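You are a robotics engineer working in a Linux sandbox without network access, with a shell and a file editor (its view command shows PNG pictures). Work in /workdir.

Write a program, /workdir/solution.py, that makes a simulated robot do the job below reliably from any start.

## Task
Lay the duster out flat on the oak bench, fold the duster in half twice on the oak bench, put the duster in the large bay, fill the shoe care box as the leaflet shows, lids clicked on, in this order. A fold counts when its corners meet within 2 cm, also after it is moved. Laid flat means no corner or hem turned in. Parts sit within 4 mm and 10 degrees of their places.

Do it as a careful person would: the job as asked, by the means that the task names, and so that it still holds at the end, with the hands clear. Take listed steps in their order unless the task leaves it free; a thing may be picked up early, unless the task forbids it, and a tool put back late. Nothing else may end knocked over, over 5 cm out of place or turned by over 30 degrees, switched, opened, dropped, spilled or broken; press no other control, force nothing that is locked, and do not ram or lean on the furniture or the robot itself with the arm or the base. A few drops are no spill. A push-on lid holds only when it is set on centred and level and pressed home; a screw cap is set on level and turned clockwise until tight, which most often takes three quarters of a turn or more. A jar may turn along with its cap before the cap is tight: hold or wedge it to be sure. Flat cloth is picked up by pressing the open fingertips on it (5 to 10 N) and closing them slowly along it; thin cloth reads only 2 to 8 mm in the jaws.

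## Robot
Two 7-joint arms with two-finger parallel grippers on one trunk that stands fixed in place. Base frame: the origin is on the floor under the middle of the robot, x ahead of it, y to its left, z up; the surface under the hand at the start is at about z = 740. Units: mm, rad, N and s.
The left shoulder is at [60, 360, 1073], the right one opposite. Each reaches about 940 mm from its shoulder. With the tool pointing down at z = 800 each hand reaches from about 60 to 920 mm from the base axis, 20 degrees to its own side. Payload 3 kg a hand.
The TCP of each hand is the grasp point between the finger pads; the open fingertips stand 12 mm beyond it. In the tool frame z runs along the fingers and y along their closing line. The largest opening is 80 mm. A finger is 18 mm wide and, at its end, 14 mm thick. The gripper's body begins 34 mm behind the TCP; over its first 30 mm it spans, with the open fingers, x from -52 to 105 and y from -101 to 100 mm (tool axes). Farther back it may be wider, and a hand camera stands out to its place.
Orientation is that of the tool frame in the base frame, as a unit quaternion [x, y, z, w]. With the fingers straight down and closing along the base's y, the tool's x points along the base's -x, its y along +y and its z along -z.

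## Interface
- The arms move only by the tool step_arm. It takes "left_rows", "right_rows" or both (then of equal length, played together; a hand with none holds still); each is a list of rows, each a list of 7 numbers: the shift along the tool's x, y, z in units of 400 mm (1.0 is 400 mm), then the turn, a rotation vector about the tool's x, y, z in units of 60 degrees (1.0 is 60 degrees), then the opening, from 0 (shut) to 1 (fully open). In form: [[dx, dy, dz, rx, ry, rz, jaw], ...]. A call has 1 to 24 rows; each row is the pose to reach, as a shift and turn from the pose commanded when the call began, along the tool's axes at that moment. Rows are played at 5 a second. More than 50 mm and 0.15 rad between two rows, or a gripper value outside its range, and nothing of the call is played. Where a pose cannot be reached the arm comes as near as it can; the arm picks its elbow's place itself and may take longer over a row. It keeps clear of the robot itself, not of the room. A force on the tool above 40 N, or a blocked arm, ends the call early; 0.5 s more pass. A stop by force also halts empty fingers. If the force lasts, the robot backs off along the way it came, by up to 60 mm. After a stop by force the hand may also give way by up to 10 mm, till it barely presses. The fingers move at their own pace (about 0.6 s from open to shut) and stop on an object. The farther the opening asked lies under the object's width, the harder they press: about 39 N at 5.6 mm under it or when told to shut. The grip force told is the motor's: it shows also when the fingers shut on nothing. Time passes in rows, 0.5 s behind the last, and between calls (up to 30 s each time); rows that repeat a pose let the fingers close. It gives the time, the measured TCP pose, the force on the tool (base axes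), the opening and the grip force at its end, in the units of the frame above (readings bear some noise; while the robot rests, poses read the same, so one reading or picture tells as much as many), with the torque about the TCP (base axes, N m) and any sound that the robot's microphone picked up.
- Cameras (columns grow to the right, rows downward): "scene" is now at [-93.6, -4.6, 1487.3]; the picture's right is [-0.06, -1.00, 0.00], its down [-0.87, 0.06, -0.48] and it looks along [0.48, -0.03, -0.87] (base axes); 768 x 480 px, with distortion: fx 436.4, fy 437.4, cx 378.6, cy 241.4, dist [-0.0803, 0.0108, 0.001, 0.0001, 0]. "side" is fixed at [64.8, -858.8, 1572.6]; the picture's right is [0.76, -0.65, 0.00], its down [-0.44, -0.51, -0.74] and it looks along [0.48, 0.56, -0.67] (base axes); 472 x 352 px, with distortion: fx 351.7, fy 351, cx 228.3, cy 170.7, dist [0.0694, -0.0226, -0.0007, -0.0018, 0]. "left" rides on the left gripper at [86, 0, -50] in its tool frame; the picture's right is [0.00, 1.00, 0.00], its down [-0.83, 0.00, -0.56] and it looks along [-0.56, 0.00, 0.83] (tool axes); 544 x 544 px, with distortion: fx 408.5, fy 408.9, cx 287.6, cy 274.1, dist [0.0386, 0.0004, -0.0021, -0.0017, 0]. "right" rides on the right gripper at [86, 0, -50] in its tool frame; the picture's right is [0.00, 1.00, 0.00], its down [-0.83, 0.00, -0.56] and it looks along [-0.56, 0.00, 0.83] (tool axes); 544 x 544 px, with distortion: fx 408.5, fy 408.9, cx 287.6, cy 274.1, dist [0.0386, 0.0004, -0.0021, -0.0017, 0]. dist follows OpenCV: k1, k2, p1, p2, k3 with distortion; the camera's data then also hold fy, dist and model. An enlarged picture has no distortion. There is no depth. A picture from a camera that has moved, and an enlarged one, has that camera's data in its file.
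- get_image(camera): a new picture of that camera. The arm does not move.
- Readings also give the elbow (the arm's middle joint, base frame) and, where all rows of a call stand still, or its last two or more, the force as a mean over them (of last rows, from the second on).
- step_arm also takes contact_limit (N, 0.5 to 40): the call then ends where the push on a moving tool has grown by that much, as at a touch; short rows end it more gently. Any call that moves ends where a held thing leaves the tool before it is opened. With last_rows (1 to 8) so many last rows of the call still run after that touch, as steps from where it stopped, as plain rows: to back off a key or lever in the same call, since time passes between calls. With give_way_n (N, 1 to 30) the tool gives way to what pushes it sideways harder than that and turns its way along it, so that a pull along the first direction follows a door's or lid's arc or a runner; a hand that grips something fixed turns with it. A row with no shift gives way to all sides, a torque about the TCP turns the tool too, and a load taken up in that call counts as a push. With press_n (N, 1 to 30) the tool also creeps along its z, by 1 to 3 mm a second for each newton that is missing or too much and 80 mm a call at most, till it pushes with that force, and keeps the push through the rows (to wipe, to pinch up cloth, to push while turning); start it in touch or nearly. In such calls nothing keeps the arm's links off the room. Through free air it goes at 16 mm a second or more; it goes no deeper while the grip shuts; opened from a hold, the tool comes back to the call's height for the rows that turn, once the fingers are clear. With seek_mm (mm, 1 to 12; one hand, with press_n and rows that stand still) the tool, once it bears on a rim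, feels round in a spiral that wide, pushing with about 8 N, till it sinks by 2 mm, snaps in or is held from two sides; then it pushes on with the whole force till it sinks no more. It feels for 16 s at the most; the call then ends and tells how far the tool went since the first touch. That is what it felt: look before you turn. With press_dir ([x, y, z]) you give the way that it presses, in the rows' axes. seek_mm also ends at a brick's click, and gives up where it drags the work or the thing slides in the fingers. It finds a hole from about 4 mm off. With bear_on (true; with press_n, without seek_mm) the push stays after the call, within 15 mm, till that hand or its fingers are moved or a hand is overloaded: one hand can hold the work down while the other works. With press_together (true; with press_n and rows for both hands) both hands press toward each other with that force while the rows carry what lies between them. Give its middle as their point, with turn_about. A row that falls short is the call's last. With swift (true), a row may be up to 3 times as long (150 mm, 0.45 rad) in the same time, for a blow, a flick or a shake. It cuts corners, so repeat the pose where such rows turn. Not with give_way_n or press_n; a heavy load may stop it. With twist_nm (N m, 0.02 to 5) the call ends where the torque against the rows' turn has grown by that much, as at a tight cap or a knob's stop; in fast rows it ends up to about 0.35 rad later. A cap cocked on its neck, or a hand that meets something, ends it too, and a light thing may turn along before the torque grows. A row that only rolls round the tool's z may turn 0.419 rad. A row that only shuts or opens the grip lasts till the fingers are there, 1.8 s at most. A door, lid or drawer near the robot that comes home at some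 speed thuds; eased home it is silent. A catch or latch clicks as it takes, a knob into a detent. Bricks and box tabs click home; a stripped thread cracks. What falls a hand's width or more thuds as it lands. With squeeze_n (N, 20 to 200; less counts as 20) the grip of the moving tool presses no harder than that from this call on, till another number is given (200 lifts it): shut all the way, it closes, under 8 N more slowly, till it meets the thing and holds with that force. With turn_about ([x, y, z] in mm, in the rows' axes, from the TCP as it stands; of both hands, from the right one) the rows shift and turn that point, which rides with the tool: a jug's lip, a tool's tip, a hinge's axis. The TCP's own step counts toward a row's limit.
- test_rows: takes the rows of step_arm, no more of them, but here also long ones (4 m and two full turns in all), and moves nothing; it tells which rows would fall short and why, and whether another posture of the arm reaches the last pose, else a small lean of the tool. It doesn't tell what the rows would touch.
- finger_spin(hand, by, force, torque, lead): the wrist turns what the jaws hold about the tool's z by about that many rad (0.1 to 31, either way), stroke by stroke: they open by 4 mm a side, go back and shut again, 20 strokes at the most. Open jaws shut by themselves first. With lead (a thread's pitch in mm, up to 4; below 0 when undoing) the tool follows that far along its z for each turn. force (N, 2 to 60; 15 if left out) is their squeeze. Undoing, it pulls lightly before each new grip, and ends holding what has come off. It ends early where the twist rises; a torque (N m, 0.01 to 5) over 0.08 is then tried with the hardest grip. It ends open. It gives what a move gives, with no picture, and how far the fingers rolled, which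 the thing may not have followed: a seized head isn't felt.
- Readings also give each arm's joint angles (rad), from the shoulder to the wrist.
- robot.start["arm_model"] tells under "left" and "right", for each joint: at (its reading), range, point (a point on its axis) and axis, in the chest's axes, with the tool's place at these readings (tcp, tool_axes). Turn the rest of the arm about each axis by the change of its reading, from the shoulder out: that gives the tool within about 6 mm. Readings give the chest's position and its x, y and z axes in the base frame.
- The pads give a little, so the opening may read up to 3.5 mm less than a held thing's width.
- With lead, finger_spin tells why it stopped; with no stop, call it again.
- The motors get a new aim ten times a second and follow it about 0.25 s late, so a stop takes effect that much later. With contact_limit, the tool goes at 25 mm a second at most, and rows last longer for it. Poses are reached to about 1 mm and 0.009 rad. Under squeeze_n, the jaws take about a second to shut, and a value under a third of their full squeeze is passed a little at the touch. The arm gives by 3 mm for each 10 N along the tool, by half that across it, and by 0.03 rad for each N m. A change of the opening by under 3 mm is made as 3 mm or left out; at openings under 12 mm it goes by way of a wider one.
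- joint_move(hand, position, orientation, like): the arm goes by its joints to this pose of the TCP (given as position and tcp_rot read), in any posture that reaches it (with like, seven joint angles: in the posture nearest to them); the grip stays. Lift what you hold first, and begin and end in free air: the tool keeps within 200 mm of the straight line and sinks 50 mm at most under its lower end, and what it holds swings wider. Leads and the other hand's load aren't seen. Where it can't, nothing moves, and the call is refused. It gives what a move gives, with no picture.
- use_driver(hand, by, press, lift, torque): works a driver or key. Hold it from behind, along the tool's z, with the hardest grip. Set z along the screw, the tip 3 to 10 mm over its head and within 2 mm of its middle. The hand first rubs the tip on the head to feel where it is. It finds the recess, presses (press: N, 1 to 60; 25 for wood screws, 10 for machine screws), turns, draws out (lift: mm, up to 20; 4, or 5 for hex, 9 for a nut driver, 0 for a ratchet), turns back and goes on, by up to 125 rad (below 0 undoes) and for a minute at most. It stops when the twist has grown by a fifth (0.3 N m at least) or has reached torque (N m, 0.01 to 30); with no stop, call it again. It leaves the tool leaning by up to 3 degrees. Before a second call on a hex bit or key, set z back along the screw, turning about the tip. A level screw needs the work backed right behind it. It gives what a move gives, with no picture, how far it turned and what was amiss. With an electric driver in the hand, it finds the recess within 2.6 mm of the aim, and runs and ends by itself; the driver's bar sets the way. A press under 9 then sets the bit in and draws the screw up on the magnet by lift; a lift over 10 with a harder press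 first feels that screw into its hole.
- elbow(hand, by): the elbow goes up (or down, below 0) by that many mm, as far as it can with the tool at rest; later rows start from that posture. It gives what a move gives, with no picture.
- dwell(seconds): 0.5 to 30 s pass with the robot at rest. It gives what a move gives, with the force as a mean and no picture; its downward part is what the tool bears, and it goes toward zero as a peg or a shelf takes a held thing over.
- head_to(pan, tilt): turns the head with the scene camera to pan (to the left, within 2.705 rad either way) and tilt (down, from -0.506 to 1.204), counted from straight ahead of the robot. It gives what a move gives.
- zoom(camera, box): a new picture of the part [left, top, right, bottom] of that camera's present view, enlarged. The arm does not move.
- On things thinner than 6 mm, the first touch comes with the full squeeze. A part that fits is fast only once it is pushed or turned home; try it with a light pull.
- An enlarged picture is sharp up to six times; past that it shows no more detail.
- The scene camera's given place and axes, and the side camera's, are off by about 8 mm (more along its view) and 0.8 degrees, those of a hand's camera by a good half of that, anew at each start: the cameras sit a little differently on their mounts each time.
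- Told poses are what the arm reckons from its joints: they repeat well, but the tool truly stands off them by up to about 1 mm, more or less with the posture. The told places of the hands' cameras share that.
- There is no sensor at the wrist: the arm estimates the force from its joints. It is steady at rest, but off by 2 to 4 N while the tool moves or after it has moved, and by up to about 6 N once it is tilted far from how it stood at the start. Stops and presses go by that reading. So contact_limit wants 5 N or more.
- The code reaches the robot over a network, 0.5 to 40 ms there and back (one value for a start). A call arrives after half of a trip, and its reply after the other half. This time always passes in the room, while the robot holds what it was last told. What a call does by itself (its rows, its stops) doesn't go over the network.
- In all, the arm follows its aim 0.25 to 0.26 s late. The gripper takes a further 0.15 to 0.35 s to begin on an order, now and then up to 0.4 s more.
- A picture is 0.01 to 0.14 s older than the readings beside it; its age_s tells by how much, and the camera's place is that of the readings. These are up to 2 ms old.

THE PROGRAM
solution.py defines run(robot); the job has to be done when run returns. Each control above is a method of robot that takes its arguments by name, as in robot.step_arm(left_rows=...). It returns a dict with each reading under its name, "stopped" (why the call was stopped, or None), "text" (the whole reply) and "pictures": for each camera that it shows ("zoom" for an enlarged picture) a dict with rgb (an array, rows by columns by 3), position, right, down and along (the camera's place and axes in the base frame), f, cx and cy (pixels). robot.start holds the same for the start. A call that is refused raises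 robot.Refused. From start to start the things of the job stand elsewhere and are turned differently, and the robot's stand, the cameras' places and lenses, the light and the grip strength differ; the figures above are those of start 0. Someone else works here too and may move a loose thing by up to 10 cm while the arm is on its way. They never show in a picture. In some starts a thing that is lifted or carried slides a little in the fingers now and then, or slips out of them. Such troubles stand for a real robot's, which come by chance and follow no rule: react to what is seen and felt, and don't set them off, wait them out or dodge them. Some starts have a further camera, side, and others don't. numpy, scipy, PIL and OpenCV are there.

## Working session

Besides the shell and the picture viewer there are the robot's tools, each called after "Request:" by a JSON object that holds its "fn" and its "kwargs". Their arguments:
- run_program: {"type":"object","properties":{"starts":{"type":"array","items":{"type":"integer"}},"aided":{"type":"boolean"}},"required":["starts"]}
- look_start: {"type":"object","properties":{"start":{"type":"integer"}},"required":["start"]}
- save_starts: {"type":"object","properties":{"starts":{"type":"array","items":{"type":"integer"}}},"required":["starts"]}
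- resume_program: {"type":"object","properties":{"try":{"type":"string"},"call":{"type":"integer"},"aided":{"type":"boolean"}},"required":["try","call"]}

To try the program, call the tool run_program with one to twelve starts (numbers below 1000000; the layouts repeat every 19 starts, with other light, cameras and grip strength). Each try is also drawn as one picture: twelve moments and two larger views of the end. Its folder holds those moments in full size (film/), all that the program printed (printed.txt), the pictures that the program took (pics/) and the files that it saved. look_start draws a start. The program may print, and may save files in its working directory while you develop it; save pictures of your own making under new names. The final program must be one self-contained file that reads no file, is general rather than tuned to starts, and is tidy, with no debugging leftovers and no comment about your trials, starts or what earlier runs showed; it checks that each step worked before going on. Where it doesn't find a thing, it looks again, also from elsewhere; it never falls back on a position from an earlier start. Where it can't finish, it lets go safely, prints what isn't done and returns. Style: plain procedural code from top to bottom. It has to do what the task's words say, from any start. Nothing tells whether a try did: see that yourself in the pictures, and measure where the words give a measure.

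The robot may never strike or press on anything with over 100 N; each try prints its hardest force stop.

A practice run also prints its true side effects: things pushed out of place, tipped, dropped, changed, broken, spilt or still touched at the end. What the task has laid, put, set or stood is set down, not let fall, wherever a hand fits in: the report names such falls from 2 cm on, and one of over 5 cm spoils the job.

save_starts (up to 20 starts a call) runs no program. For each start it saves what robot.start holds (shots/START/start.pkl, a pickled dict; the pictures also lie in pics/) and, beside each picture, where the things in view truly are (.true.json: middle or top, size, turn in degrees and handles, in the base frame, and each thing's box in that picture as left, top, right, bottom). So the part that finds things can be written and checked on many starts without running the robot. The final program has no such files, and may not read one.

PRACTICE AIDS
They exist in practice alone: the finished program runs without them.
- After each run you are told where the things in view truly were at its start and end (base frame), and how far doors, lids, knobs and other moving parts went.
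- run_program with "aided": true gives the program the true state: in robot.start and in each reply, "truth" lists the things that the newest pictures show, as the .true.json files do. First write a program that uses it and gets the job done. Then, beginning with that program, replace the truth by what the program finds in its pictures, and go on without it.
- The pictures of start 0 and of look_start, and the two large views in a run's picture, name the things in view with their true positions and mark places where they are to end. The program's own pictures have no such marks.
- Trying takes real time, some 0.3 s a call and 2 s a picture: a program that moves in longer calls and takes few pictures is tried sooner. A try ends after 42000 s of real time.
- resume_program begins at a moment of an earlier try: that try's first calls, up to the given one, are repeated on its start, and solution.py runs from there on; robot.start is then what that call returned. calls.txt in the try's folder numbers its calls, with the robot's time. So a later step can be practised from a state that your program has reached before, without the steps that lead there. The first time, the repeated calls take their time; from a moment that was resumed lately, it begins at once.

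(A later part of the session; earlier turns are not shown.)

Request:
{"fn": "run_program", "kwargs": {"starts": [209,210,211,212,213,214,215,216,218,220,221,224], "aided": true}}

```text
start 209: the program ran to its end; ended at 187 s after 129 calls; force stops 1, the hardest at 40 N; side effects: none; picture: runs/053_start209/film.png
truly, at the start (base frame, mm): duster middle [439.0, -38.0, 758.0], its own corners [[504.0, -127.0, 757.0], [449.0, -74.0, 741.0], [364.0, -21.0, 741.0], [402.0, -136.0, 746.0]], 27% lying open; oak bench top [645.0, -62.0, 740.0], turned -90.0 degrees; large bay top [488.0, -406.0, 748.0], turned -96.0 degrees; shoe care box middle [550.0, -412.0, 758.0], turned -96.0 degrees; polish tin middle [471.0, 247.0, 755.0], turned -94.0 degrees; polish tin middle [482.0, 397.0, 755.0], turned -94.0 degrees; polish tin middle [476.0, 322.0, 755.0], turned -94.0 degrees; polish dauber middle [692.0, 326.0, 790.0], turned -94.0 degrees; polish dauber middle [697.0, 386.0, 790.0], turned -94.0 degrees; shining brush middle [631.0, 270.0, 763.0], turned -94.0 degrees; polish lid middle [561.0, 316.0, 750.0], turned -94.0 degrees; polish lid middle [555.0, 241.0, 750.0], turned -94.0 degrees; polish lid middle [567.0, 390.0, 750.0], turned -94.0 degrees; polish tray middle [576.0, 315.0, 756.0], turned -94.0 degrees; shoe care leaflet middle [775.0, -62.0, 873.0], turned -90.0 degrees
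truly, at the end (base frame, mm): duster middle [503.0, -402.0, 755.0], its own corners [[488.0, -307.0, 758.0], [475.0, -314.0, 749.0], [445.0, -321.0, 752.0], [460.0, -311.0, 749.0]], 27% lying open; oak bench top [645.0, -62.0, 740.0], turned -90.0 degrees; large bay top [488.0, -406.0, 748.0], turned -96.0 degrees; shoe care box middle [550.0, -412.0, 758.0], turned -96.0 degrees; polish tin middle [471.0, 247.0, 755.0], turned -94.0 degrees; polish tin middle [482.0, 397.0, 755.0], turned -94.0 degrees; polish tin middle [476.0, 322.0, 755.0], turned -94.0 degrees; polish dauber middle [692.0, 326.0, 790.0], turned -94.0 degrees; polish dauber middle [697.0, 386.0, 790.0], turned -94.0 degrees; shining brush middle [631.0, 270.0, 763.0], turned -94.0 degrees; polish lid middle [561.0, 316.0, 750.0], turned -94.0 degrees; polish lid middle [555.0, 241.0, 750.0], turned -94.0 degrees; polish lid middle [567.0, 390.0, 750.0], turned -94.0 degrees; polish tray middle [576.0, 315.0, 756.0], turned -94.0 degrees; yellow t-shirt middle [742.0, 549.0, 772.0], its own corners (two of the hem, then the upper outer ends) [[821.0, 553.0, 741.0], [749.0, 545.0, 741.0], [693.0, 648.0, 741.0], [796.0, 472.0, 741.0]], the middle of its top edge [658.0, 572.0, 745.0], 20% lying open

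start 210: the program ran to its end; ended at 183 s after 126 calls; force stops 0; side effects: none; picture: runs/053_start210/film.png
truly, at the start (base frame, mm): duster middle [539.0, -138.0, 758.0], its own corners [[604.0, -227.0, 757.0], [549.0, -174.0, 741.0], [464.0, -121.0, 741.0], [502.0, -236.0, 746.0]], 27% lying open; oak bench top [745.0, -162.0, 740.0], turned -90.0 degrees; large bay top [546.0, -499.0, 748.0], turned -82.0 degrees; shoe care box middle [608.0, -490.0, 758.0], turned -82.0 degrees; polish tin middle [563.0, 116.0, 755.0], turned -91.0 degrees; polish tin middle [564.0, 266.0, 755.0], turned -91.0 degrees; polish tin middle [564.0, 191.0, 755.0], turned -91.0 degrees; polish dauber middle [779.0, 209.0, 790.0], turned -91.0 degrees; polish dauber middle [779.0, 269.0, 790.0], turned -91.0 degrees; shining brush middle [721.0, 149.0, 763.0], turned -91.0 degrees; polish lid middle [649.0, 190.0, 750.0], turned -91.0 degrees; polish lid middle [648.0, 115.0, 750.0], turned -91.0 degrees; polish lid middle [649.0, 265.0, 750.0], turned -91.0 degrees; polish tray middle [664.0, 190.0, 756.0], turned -91.0 degrees; shoe care leaflet middle [884.0, -172.0, 873.0], turned -92.0 degrees; yellow t-shirt middle [842.0, 449.0, 772.0], its own corners (two of the hem, then the upper outer ends) [[921.0, 453.0, 741.0], [849.0, 445.0, 741.0], [793.0, 548.0, 741.0], [897.0, 372.0, 741.0]], the middle of its top edge [758.0, 472.0, 745.0], 20% lying open
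truly, at the end (base frame, mm): duster middle [548.0, -500.0, 752.0], its own corners [[475.0, -441.0, 751.0], [471.0, -442.0, 749.0], [467.0, -443.0, 752.0], [469.0, -443.0, 750.0]], 26% lying open; oak bench top [745.0, -162.0, 740.0], turned -90.0 degrees; large bay top [546.0, -499.0, 748.0], turned -82.0 degrees; shoe care box middle [608.0, -490.0, 758.0], turned -82.0 degrees; polish tin middle [563.0, 116.0, 755.0], turned -91.0 degrees; polish tin middle [564.0, 266.0, 755.0], turned -91.0 degrees; polish tin middle [564.0, 191.0, 755.0], turned -91.0 degrees; polish dauber middle [779.0, 209.0, 790.0], turned -91.0 degrees; polish dauber middle [779.0, 269.0, 790.0], turned -91.0 degrees; shining brush middle [721.0, 149.0, 763.0], turned -91.0 degrees; polish lid middle [649.0, 190.0, 750.0], turned -91.0 degrees; polish lid middle [648.0, 115.0, 750.0], turned -91.0 degrees; polish lid middle [649.0, 265.0, 750.0], turned -91.0 degrees; polish tray middle [664.0, 190.0, 756.0], turned -91.0 degrees

start 211: the program ran to its end; ended at 179 s after 124 calls; force stops 0; side effects: none; picture: runs/053_start211/film.png
truly, at the start (base frame, mm): duster middle [539.0, 62.0, 758.0], its own corners [[604.0, -27.0, 757.0], [549.0, 26.0, 741.0], [464.0, 79.0, 741.0], [502.0, -36.0, 746.0]], 27% lying open; oak bench top [745.0, 38.0, 740.0], turned -90.0 degrees; large bay top [617.0, -260.0, 748.0], turned -98.0 degrees; shoe care box middle [679.0, -268.0, 758.0], turned -98.0 degrees; polish tin middle [560.0, 293.0, 755.0], turned -90.0 degrees; polish tin middle [560.0, 443.0, 755.0], turned -90.0 degrees; polish tin middle [560.0, 368.0, 755.0], turned -90.0 degrees; polish dauber middle [775.0, 388.0, 790.0], turned -90.0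 degrees; polish dauber middle [775.0, 448.0, 790.0], turned -90.0 degrees; shining brush middle [718.0, 328.0, 763.0], turned -90.0 degrees; polish lid middle [645.0, 368.0, 750.0], turned -90.0 degrees; polish lid middle [645.0, 293.0, 750.0], turned -90.0 degrees; polish lid middle [645.0, 443.0, 750.0], turned -90.0 degrees; polish tray middle [660.0, 368.0, 756.0], turned -90.0 degrees
truly, at the end (base frame, mm): duster middle [617.0, -262.0, 752.0], its own corners [[556.0, -185.0, 750.0], [554.0, -190.0, 749.0], [559.0, -186.0, 753.0], [561.0, -185.0, 752.0]], 26% lying open; oak bench top [745.0, 38.0, 740.0], turned -90.0 degrees; large bay top [617.0, -260.0, 748.0], turned -98.0 degrees; shoe care box middle [679.0, -268.0, 758.0], turned -98.0 degrees; polish tin middle [560.0, 293.0, 755.0], turned -90.0 degrees; polish tin middle [560.0, 443.0, 755.0], turned -90.0 degrees; polish tin middle [560.0, 368.0, 755.0], turned -90.0 degrees; polish dauber middle [775.0, 388.0, 790.0], turned -90.0 degrees; polish dauber middle [775.0, 448.0, 790.0], turned -90.0 degrees; shining brush middle [718.0, 328.0, 763.0], turned -90.0 degrees; polish lid middle [645.0, 368.0, 750.0], turned -90.0 degrees; polish lid middle [645.0, 293.0, 750.0], turned -90.0 degrees; polish lid middle [645.0, 443.0, 750.0], turned -90.0 degrees; polish tray middle [660.0, 368.0, 756.0], turned -90.0 degrees

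start 212: the program ran to its end; ended at 148 s after 101 calls; force stops 0; side effects: none; picture: runs/053_start212/film.png
truly, at the start (base frame, mm): duster middle [539.0, -38.0, 758.0], its own corners [[604.0, -127.0, 757.0], [549.0, -74.0, 741.0], [464.0, -21.0, 741.0], [502.0, -136.0, 746.0]], 27% lying open; oak bench top [745.0, -62.0, 740.0], turned -90.0 degrees; large bay top [568.0, -354.0, 748.0], turned -105.0 degrees; shoe care box middle [629.0, -370.0, 758.0], turned -105.0 degrees; polish tin middle [574.0, 218.0, 755.0], turned -91.0 degrees; polish tin middle [576.0, 368.0, 755.0], turned -91.0 degrees; polish tin middle [575.0, 293.0, 755.0], turned -91.0 degrees; polish dauber middle [790.0, 310.0, 790.0], turned -91.0 degrees; polish dauber middle [791.0, 370.0, 790.0], turned -91.0 degrees; shining brush middle [733.0, 251.0, 763.0], turned -91.0 degrees; polish lid middle [660.0, 292.0, 750.0], turned -91.0 degrees; polish lid middle [659.0, 217.0, 750.0], turned -91.0 degrees; polish lid middle [661.0, 367.0, 750.0], turned -91.0 degrees; polish tray middle [675.0, 292.0, 756.0], turned -91.0 degrees; shoe care leaflet middle [875.0, -62.0, 873.0], turned -90.0 degrees
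truly, at the end (base frame, mm): duster middle [551.0, -27.0, 747.0], its own corners [[654.0, -38.0, 741.0], [592.0, 27.0, 741.0], [606.0, 72.0, 741.0], [639.0, -9.0, 741.0]], 33% lying open; oak bench top [745.0, -62.0, 740.0], turned -90.0 degrees; large bay top [568.0, -354.0, 748.0], turned -105.0 degrees; shoe care box middle [629.0, -370.0, 758.0], turned -105.0 degrees; polish tin middle [574.0, 218.0, 755.0], turned -91.0 degrees; polish tin middle [576.0, 368.0, 755.0], turned -91.0 degrees; polish tin middle [575.0, 293.0, 755.0], turned -91.0 degrees; polish dauber middle [790.0, 310.0, 790.0], turned -91.0 degrees; polish dauber middle [791.0, 370.0, 790.0], turned -91.0 degrees; shining brush middle [733.0, 251.0, 763.0], turned -91.0 degrees; polish lid middle [660.0, 292.0, 750.0], turned -91.0 degrees; polish lid middle [659.0, 217.0, 750.0], turned -91.0 degrees; polish lid middle [661.0, 367.0, 750.0], turned -91.0 degrees; polish tray middle [675.0, 292.0, 756.0], turned -91.0 degrees

start 213: the program ran to its end; ended at 77 s after 56 calls; force stops 0; side effects: none; picture: runs/053_start213/film.png
truly, at the start (base frame, mm): duster middle [489.0, 12.0, 758.0], its own corners [[554.0, -77.0, 757.0], [499.0, -24.0, 741.0], [414.0, 29.0, 741.0], [452.0, -86.0, 746.0]], 27% lying open; oak bench top [695.0, -12.0, 740.0], turned -90.0 degrees; large bay top [536.0, -343.0, 748.0], turned -97.0 degrees; shoe care box middle [598.0, -350.0, 758.0], turned -97.0 degrees; polish tin middle [510.0, 244.0, 755.0], turned -90.0 degrees; polish tin middle [510.0, 394.0, 755.0], turned -90.0 degrees; polish tin middle [510.0, 319.0, 755.0], turned -90.0 degrees; polish dauber middle [725.0, 338.0, 790.0], turned -90.0 degrees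; polish dauber middle [725.0, 398.0, 790.0], turned -90.0 degrees; shining brush middle [668.0, 278.0, 763.0], turned -90.0 degrees; polish lid middle [595.0, 318.0, 750.0], turned -90.0 degrees; polish lid middle [595.0, 243.0, 750.0], turned -90.0 degrees; polish lid middle [595.0, 393.0, 750.0], turned -90.0 degrees; polish tray middle [610.0, 318.0, 756.0], turned -90.0 degrees; shoe care leaflet middle [825.0, -12.0, 873.0], turned -90.0 degrees
truly, at the end (base frame, mm): duster middle [516.0, 43.0, 745.0], its own corners [[632.0, 164.0, 742.0], [500.0, 139.0, 741.0], [343.0, -60.0, 746.0], [629.0, -106.0, 741.0]], 75% lying open; oak bench top [695.0, -12.0, 740.0], turned -90.0 degrees; large bay top [536.0, -343.0, 748.0], turned -97.0 degrees; shoe care box middle [598.0, -350.0, 758.0], turned -97.0 degrees; polish tin middle [510.0, 244.0, 755.0], turned -90.0 degrees; polish tin middle [510.0, 394.0, 755.0], turned -90.0 degrees; polish tin middle [510.0, 319.0, 755.0], turned -90.0 degrees; polish dauber middle [725.0, 338.0, 790.0], turned -90.0 degrees; polish dauber middle [725.0, 398.0, 790.0], turned -90.0 degrees; shining brush middle [668.0, 278.0, 763.0], turned -90.0 degrees; polish lid middle [595.0, 318.0, 750.0], turned -90.0 degrees; polish lid middle [595.0, 243.0, 750.0], turned -90.0 degrees; polish lid middle [595.0, 393.0, 750.0], turned -90.0 degrees; polish tray middle [610.0, 318.0, 756.0], turned -90.0 degrees

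start 214: the program ran to its end; ended at 156 s after 111 calls; force stops 0; side effects: none; picture: runs/053_start214/film.png
truly, at the start (base frame, mm): duster middle [489.0, 62.0, 758.0], its own corners [[554.0, -27.0, 757.0], [499.0, 26.0, 741.0], [414.0, 79.0, 741.0], [452.0, -36.0, 746.0]], 27% lying open; oak bench top [695.0, 38.0, 740.0], turned -90.0 degrees; large bay top [540.0, -304.0, 748.0], turned -97.0 degrees; shoe care box middle [602.0, -312.0, 758.0], turned -97.0 degrees; polish tin middle [507.0, 316.0, 755.0], turned -95.0 degrees; polish tin middle [520.0, 466.0, 755.0], turned -95.0 degrees; polish tin middle [513.0, 391.0, 755.0], turned -95.0 degrees; polish dauber middle [729.0, 392.0, 790.0], turned -95.0 degrees; polish dauber middle [735.0, 452.0, 790.0], turned -95.0 degrees; shining brush middle [667.0, 337.0, 763.0], turned -95.0 degrees; polish lid middle [598.0, 383.0, 750.0], turned -95.0 degrees; polish lid middle [592.0, 309.0, 750.0], turned -95.0 degrees; polish lid middle [605.0, 458.0, 750.0], turned -95.0 degrees; polish tray middle [613.0, 382.0, 756.0], turned -95.0 degrees; shoe care leaflet middle [825.0, 38.0, 873.0], turned -90.0 degrees
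truly, at the end (base frame, mm): duster middle [567.0, -90.0, 744.0], its own corners [[497.0, -22.0, 741.0], [510.0, -44.0, 741.0], [502.0, -13.0, 741.0], [535.0, 7.0, 743.0]], 28% lying open; oak bench top [695.0, 38.0, 740.0], turned -90.0 degrees; large bay top [540.0, -304.0, 748.0], turned -97.0 degrees; shoe care box middle [602.0, -312.0, 758.0], turned -97.0 degrees; polish tin middle [507.0, 316.0, 755.0], turned -95.0 degrees; polish tin middle [520.0, 466.0, 755.0], turned -95.0 degrees; polish tin middle [513.0, 391.0, 755.0], turned -95.0 degrees; polish dauber middle [729.0, 392.0, 790.0], turned -95.0 degrees; polish dauber middle [735.0, 452.0, 790.0], turned -95.0 degrees; shining brush middle [667.0, 337.0, 763.0], turned -95.0 degrees; polish lid middle [598.0, 383.0, 750.0], turned -95.0 degrees; polish lid middle [592.0, 309.0, 750.0], turned -95.0 degrees; polish lid middle [605.0, 458.0, 750.0], turned -95.0 degrees; polish tray middle [613.0, 382.0, 756.0], turned -95.0 degrees

start 215: the program ran to its end; ended at 178 s after 129 calls; force stops 0; side effects: none; picture: runs/053_start215/film.png
truly, at the start (base frame, mm): duster middle [439.0, 12.0, 758.0], its own corners [[504.0, -77.0, 757.0], [449.0, -24.0, 741.0], [364.0, 29.0, 741.0], [402.0, -86.0, 746.0]], 27% lying open; oak bench top [645.0, -12.0, 740.0], turned -90.0 degrees; large bay top [481.0, -314.0, 748.0], turned -121.0 degrees; shoe care box middle [535.0, -346.0, 758.0], turned -121.0 degrees; polish tin middle [474.0, 269.0, 755.0], turned -90.0 degrees; polish tin middle [473.0, 419.0, 755.0], turned -90.0 degrees; polish tin middle [473.0, 344.0, 755.0], turned -90.0 degrees; polish dauber middle [688.0, 366.0, 790.0], turned -90.0 degrees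; polish dauber middle [688.0, 426.0, 790.0], turned -90.0 degrees; shining brush middle [632.0, 305.0, 763.0], turned -90.0 degrees; polish lid middle [558.0, 344.0, 750.0], turned -90.0 degrees; polish lid middle [559.0, 269.0, 750.0], turned -90.0 degrees; polish lid middle [558.0, 419.0, 750.0], turned -90.0 degrees; polish tray middle [573.0, 345.0, 756.0], turned -90.0 degrees; shoe care leaflet middle [775.0, -12.0, 873.0], turned -90.0 degrees
truly, at the end (base frame, mm): duster middle [487.0, -312.0, 752.0], its own corners [[486.0, -210.0, 752.0], [460.0, -223.0, 749.0], [451.0, -224.0, 749.0], [487.0, -212.0, 754.0]], 29% lying open; oak bench top [645.0, -12.0, 740.0], turned -90.0 degrees; large bay top [481.0, -314.0, 748.0], turned -121.0 degrees; shoe care box middle [535.0, -346.0, 758.0], turned -121.0 degrees; polish tin middle [474.0, 269.0, 755.0], turned -90.0 degrees; polish tin middle [473.0, 419.0, 755.0], turned -90.0 degrees; polish tin middle [473.0, 344.0, 755.0], turned -90.0 degrees; polish dauber middle [688.0, 366.0, 790.0], turned -90.0 degrees; polish dauber middle [688.0, 426.0, 790.0], turned -90.0 degrees; shining brush middle [632.0, 305.0, 763.0], turned -90.0 degrees; polish lid middle [558.0, 344.0, 750.0], turned -90.0 degrees; polish lid middle [559.0, 269.0, 750.0], turned -90.0 degrees; polish lid middle [558.0, 419.0, 750.0], turned -90.0 degrees; polish tray middle [573.0, 345.0, 756.0], turned -90.0 degrees; yellow t-shirt middle [742.0, 599.0, 772.0], its own corners (two of the hem, then the upper outer ends) [[821.0, 603.0, 741.0], [749.0, 595.0, 741.0], [693.0, 698.0, 741.0], [796.0, 522.0, 741.0]], the middle of its top edge [658.0, 622.0, 745.0], 20% lying open

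start 216: the program ran to its end; ended at 187 s after 132 calls; force stops 0; side effects: none; picture: runs/053_start216/film.png
truly, at the start (base frame, mm): duster middle [439.0, -38.0, 758.0], its own corners [[504.0, -127.0, 757.0], [449.0, -74.0, 741.0], [364.0, -21.0, 741.0], [402.0, -136.0, 746.0]], 27% lying open; oak bench top [645.0, -62.0, 740.0], turned -90.0 degrees; large bay top [466.0, -317.0, 748.0], turned -117.0 degrees; shoe care box middle [522.0, -346.0, 758.0], turned -117.0 degrees; polish tin middle [493.0, 231.0, 755.0], turned -91.0 degrees; polish tin middle [494.0, 381.0, 755.0], turned -91.0 degrees; polish tin middle [493.0, 306.0, 755.0], turned -91.0 degrees; polish dauber middle [709.0, 323.0, 790.0], turned -91.0 degrees; polish dauber middle [709.0, 383.0, 790.0], turned -91.0 degrees; shining brush middle [651.0, 264.0, 763.0], turned -91.0 degrees; polish lid middle [578.0, 305.0, 750.0], turned -91.0 degrees; polish lid middle [578.0, 230.0, 750.0], turned -91.0 degrees; polish lid middle [579.0, 380.0, 750.0], turned -91.0 degrees; polish tray middle [593.0, 305.0, 756.0], turned -91.0 degrees; shoe care leaflet middle [781.0, -58.0, 873.0], turned -90.0 degrees; yellow t-shirt middle [742.0, 549.0, 772.0], its own corners (two of the hem, then the upper outer ends) [[821.0, 553.0, 741.0], [749.0, 545.0, 741.0], [693.0, 647.0, 741.0], [797.0, 472.0, 741.0]], the middle of its top edge [658.0, 571.0, 745.0], 20% lying open
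truly, at the end (base frame, mm): duster middle [463.0, -327.0, 752.0], its own corners [[434.0, -221.0, 753.0], [434.0, -229.0, 749.0], [436.0, -244.0, 756.0], [443.0, -245.0, 756.0]], 29% lying open; oak bench top [645.0, -62.0, 740.0], turned -90.0 degrees; large bay top [466.0, -317.0, 748.0], turned -117.0 degrees; shoe care box middle [522.0, -346.0, 758.0], turned -117.0 degrees; polish tin middle [493.0, 231.0, 755.0], turned -91.0 degrees; polish tin middle [494.0, 381.0, 755.0], turned -91.0 degrees; polish tin middle [493.0, 306.0, 755.0], turned -91.0 degrees; polish dauber middle [709.0, 323.0, 790.0], turned -91.0 degrees; polish dauber middle [709.0, 383.0, 790.0], turned -91.0 degrees; shining brush middle [651.0, 264.0, 763.0], turned -91.0 degrees; polish lid middle [578.0, 305.0, 750.0], turned -91.0 degrees; polish lid middle [578.0, 230.0, 750.0], turned -91.0 degrees; polish lid middle [579.0, 380.0, 750.0], turned -91.0 degrees; polish tray middle [593.0, 305.0, 756.0], turned -91.0 degrees; yellow t-shirt middle [742.0, 549.0, 772.0], its own corners (two of the hem, then the upper outer ends) [[821.0, 553.0, 741.0], [749.0, 545.0, 741.0], [693.0, 647.0, 741.0], [797.0, 472.0, 741.0]], the middle of its top edge [658.0, 571.0, 745.0], 20% lying open

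start 218: the program ran to its end; ended at 174 s after 127 calls; force stops 0; side effects: none; picture: runs/053_start218/film.png
truly, at the start (base frame, mm): duster middle [489.0, 62.0, 758.0], its own corners [[554.0, -27.0, 757.0], [499.0, 26.0, 741.0], [414.0, 79.0, 741.0], [452.0, -36.0, 746.0]], 27% lying open; oak bench top [695.0, 38.0, 740.0], turned -90.0 degrees; large bay top [555.0, -264.0, 748.0], turned -121.0 degrees; shoe care box middle [609.0, -296.0, 758.0], turned -121.0 degrees; polish tin middle [538.0, 334.0, 755.0], turned -93.0 degrees; polish tin middle [546.0, 484.0, 755.0], turned -93.0 degrees; polish tin middle [542.0, 409.0, 755.0], turned -93.0 degrees; polish dauber middle [758.0, 418.0, 790.0], turned -93.0 degrees; polish dauber middle [761.0, 478.0, 790.0], turned -93.0 degrees; shining brush middle [698.0, 361.0, 763.0], turned -93.0 degrees; polish lid middle [627.0, 405.0, 750.0], turned -93.0 degrees; polish lid middle [623.0, 330.0, 750.0], turned -93.0 degrees; polish lid middle [631.0, 480.0, 750.0], turned -93.0 degrees; polish tray middle [642.0, 404.0, 756.0], turned -93.0 degrees; shoe care leaflet middle [835.0, 43.0, 873.0], turned -90.0 degrees
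truly, at the end (base frame, mm): duster middle [557.0, -265.0, 752.0], its own corners [[529.0, -169.0, 753.0], [526.0, -175.0, 749.0], [534.0, -172.0, 756.0], [534.0, -170.0, 754.0]], 26% lying open; oak bench top [695.0, 38.0, 740.0], turned -90.0 degrees; large bay top [555.0, -264.0, 748.0], turned -121.0 degrees; shoe care box middle [609.0, -296.0, 758.0], turned -121.0 degrees; polish tin middle [538.0, 334.0, 755.0], turned -93.0 degrees; polish tin middle [546.0, 484.0, 755.0], turned -93.0 degrees; polish tin middle [542.0, 409.0, 755.0], turned -93.0 degrees; polish dauber middle [758.0, 418.0, 790.0], turned -93.0 degrees; polish dauber middle [761.0, 478.0, 790.0], turned -93.0 degrees; shining brush middle [698.0, 361.0, 763.0], turned -93.0 degrees; polish lid middle [627.0, 405.0, 750.0], turned -93.0 degrees; polish lid middle [623.0, 330.0, 750.0], turned -93.0 degrees; polish lid middle [631.0, 480.0, 750.0], turned -93.0 degrees; polish tray middle [642.0, 404.0, 756.0], turned -93.0 degrees

start 220: the program ran to its end; ended at 184 s after 129 calls; force stops 1, the hardest at 40 N; side effects: none; picture: runs/053_start220/film.png
truly, at the start (base frame, mm): duster middle [439.0, -88.0, 758.0], its own corners [[504.0, -177.0, 757.0], [449.0, -124.0, 741.0], [364.0, -71.0, 741.0], [402.0, -186.0, 746.0]], 27% lying open; oak bench top [645.0, -112.0, 740.0], turned -90.0 degrees; large bay top [478.0, -354.0, 748.0], turned -117.0 degrees; shoe care box middle [534.0, -382.0, 758.0], turned -117.0 degrees; polish tin middle [478.0, 170.0, 755.0], turned -87.0 degrees; polish tin middle [470.0, 319.0, 755.0], turned -87.0 degrees; polish tin middle [474.0, 244.0, 755.0], turned -87.0 degrees; polish dauber middle [688.0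, 275.0, 790.0], turned -87.0 degrees; polish dauber middle [685.0, 335.0, 790.0], turned -87.0 degrees; shining brush middle [634.0, 213.0, 763.0], turned -87.0 degrees; polish lid middle [559.0, 249.0, 750.0], turned -87.0 degrees; polish lid middle [563.0, 174.0, 750.0], turned -87.0 degrees; polish lid middle [555.0, 324.0, 750.0], turned -87.0 degrees; polish tray middle [574.0, 250.0, 756.0], turned -87.0 degrees; shoe care leaflet middle [775.0, -112.0, 873.0], turned -90.0 degrees
truly, at the end (base frame, mm): duster middle [484.0, -347.0, 752.0], its own corners [[471.0, -244.0, 749.0], [448.0, -261.0, 749.0], [446.0, -262.0, 750.0], [480.0, -248.0, 751.0]], 28% lying open; oak bench top [645.0, -112.0, 740.0], turned -90.0 degrees; large bay top [478.0, -354.0, 748.0], turned -117.0 degrees; shoe care box middle [534.0, -382.0, 758.0], turned -117.0 degrees; polish tin middle [478.0, 170.0, 755.0], turned -87.0 degrees; polish tin middle [470.0, 319.0, 755.0], turned -87.0 degrees; polish tin middle [474.0, 244.0, 755.0], turned -87.0 degrees; polish dauber middle [688.0, 275.0, 790.0], turned -87.0 degrees; polish dauber middle [685.0, 335.0, 790.0], turned -87.0 degrees; shining brush middle [634.0, 213.0, 763.0], turned -87.0 degrees; polish lid middle [559.0, 249.0, 750.0], turned -87.0 degrees; polish lid middle [563.0, 174.0, 750.0], turned -87.0 degrees; polish lid middle [555.0, 324.0, 750.0], turned -87.0 degrees; polish tray middle [574.0, 250.0, 756.0], turned -87.0 degrees; yellow t-shirt middle [742.0, 499.0, 772.0], its own corners (two of the hem, then the upper outer ends) [[821.0, 503.0, 741.0], [749.0, 495.0, 741.0], [693.0, 597.0, 741.0], [797.0, 422.0, 741.0]], the middle of its top edge [658.0, 521.0, 745.0], 20% lying open; shoe care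 leaflet middle [775.0, -112.0, 873.0], turned -90.0 degrees

start 221: the program ran to its end; ended at 191 s after 133 calls; force stops 0; side effects: none; picture: runs/053_start221/film.png
truly, at the start (base frame, mm): duster middle [439.0, -138.0, 758.0], its own corners [[504.0, -227.0, 757.0], [449.0, -174.0, 741.0], [364.0, -121.0, 741.0], [402.0, -236.0, 746.0]], 27% lying open; oak bench top [645.0, -162.0, 740.0], turned -90.0 degrees; large bay top [458.0, -450.0, 748.0], turned -115.0 degrees; shoe care box middle [515.0, -475.0, 758.0], turned -115.0 degrees; polish tin middle [458.0, 122.0, 755.0], turned -94.0 degrees; polish tin middle [469.0, 272.0, 755.0], turned -94.0 degrees; polish tin middle [464.0, 197.0, 755.0], turned -94.0 degrees; polish dauber middle [680.0, 201.0, 790.0], turned -94.0 degrees; polish dauber middle [684.0, 261.0, 790.0], turned -94.0 degrees; shining brush middle [618.0, 145.0, 763.0], turned -94.0 degrees; polish lid middle [549.0, 190.0, 750.0], turned -94.0 degrees; polish lid middle [543.0, 116.0, 750.0], turned -94.0 degrees; polish lid middle [554.0, 265.0, 750.0], turned -94.0 degrees; polish tray middle [563.0, 189.0, 756.0], turned -94.0 degrees; shoe care leaflet middle [788.0, -174.0, 873.0], turned -92.0 degrees
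truly, at the end (base frame, mm): duster middle [461.0, -454.0, 752.0], its own corners [[431.0, -362.0, 751.0], [430.0, -363.0, 749.0], [423.0, -361.0, 751.0], [425.0, -363.0, 750.0]], 27% lying open; oak bench top [645.0, -162.0, 740.0], turned -90.0 degrees; large bay top [458.0, -450.0, 748.0], turned -115.0 degrees; shoe care box middle [515.0, -475.0, 758.0], turned -115.0 degrees; polish tin middle [458.0, 122.0, 755.0], turned -94.0 degrees; polish tin middle [469.0, 272.0, 755.0], turned -94.0 degrees; polish tin middle [464.0, 197.0, 755.0], turned -94.0 degrees; polish dauber middle [680.0, 201.0, 790.0], turned -94.0 degrees; polish dauber middle [684.0, 261.0, 790.0], turned -94.0 degrees; shining brush middle [618.0, 145.0, 763.0], turned -94.0 degrees; polish lid middle [549.0, 190.0, 750.0], turned -94.0 degrees; polish lid middle [543.0, 116.0, 750.0], turned -94.0 degrees; polish lid middle [554.0, 265.0, 750.0], turned -94.0 degrees; yellow t-shirt middle [742.0, 449.0, 772.0], its own corners (two of the hem, then the upper outer ends) [[821.0, 453.0, 741.0], [749.0, 445.0, 741.0], [693.0, 548.0, 741.0], [797.0, 372.0, 741.0]], the middle of its top edge [658.0, 472.0, 745.0], 20% lying open; polish tray middle [563.0, 189.0, 756.0], turned -94.0 degrees

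start 224: the program ran to its end; ended at 193 s after 138 calls; force stops 0; side effects: none; picture: runs/053_start224/film.png
truly, at the start (base frame, mm): duster middle [589.0, 12.0, 758.0], its own corners [[654.0, -77.0, 757.0], [599.0, -23.0, 741.0], [514.0, 29.0, 741.0], [552.0, -86.0, 746.0]], 27% lying open; oak bench top [795.0, -12.0, 740.0], turned -90.0 degrees; large bay top [605.0, -251.0, 748.0], turned -112.0 degrees; shoe care box middle [664.0, -274.0, 758.0], turned -112.0 degrees; polish tin middle [608.0, 295.0, 755.0], turned -98.0 degrees; polish tin middle [629.0, 443.0, 755.0], turned -98.0 degrees; polish tin middle [619.0, 369.0, 755.0], turned -98.0 degrees; polish dauber middle [835.0, 359.0, 790.0], turned -98.0 degrees; polish dauber middle [843.0, 418.0, 790.0], turned -98.0 degrees; shining brush middle [770.0, 307.0, 763.0], turned -98.0 degrees; polish lid middle [703.0, 357.0, 750.0], turned -98.0 degrees; polish lid middle [692.0, 283.0, 750.0], turned -98.0 degrees; polish lid middle [713.0, 431.0, 750.0], turned -98.0 degrees; polish tray middle [718.0, 355.0, 756.0], turned -98.0 degrees; shoe care leaflet middle [936.0, -15.0, 873.0], turned -90.0 degrees
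truly, at the end (base frame, mm): duster middle [604.0, -254.0, 752.0], its own corners [[561.0, -164.0, 751.0], [561.0, -167.0, 749.0], [560.0, -169.0, 752.0], [577.0, -163.0, 753.0]], 27% lying open; oak bench top [795.0, -12.0, 740.0], turned -90.0 degrees; large bay top [605.0, -251.0, 748.0], turned -112.0 degrees; shoe care box middle [664.0, -274.0, 758.0], turned -112.0 degrees; polish tin middle [608.0, 295.0, 755.0], turned -98.0 degrees; polish tin middle [629.0, 443.0, 755.0], turned -98.0 degrees; polish tin middle [619.0, 369.0, 755.0], turned -98.0 degrees; polish dauber middle [835.0, 359.0, 790.0], turned -98.0 degrees; polish dauber middle [843.0, 418.0, 790.0], turned -98.0 degrees; shining brush middle [770.0, 307.0, 763.0], turned -98.0 degrees; polish lid middle [703.0, 357.0, 750.0], turned -98.0 degrees; polish lid middle [692.0, 283.0, 750.0], turned -98.0 degrees; polish lid middle [713.0, 431.0, 750.0], turned -98.0 degrees; polish tray middle [718.0, 355.0, 756.0], turned -98.0 degrees
```

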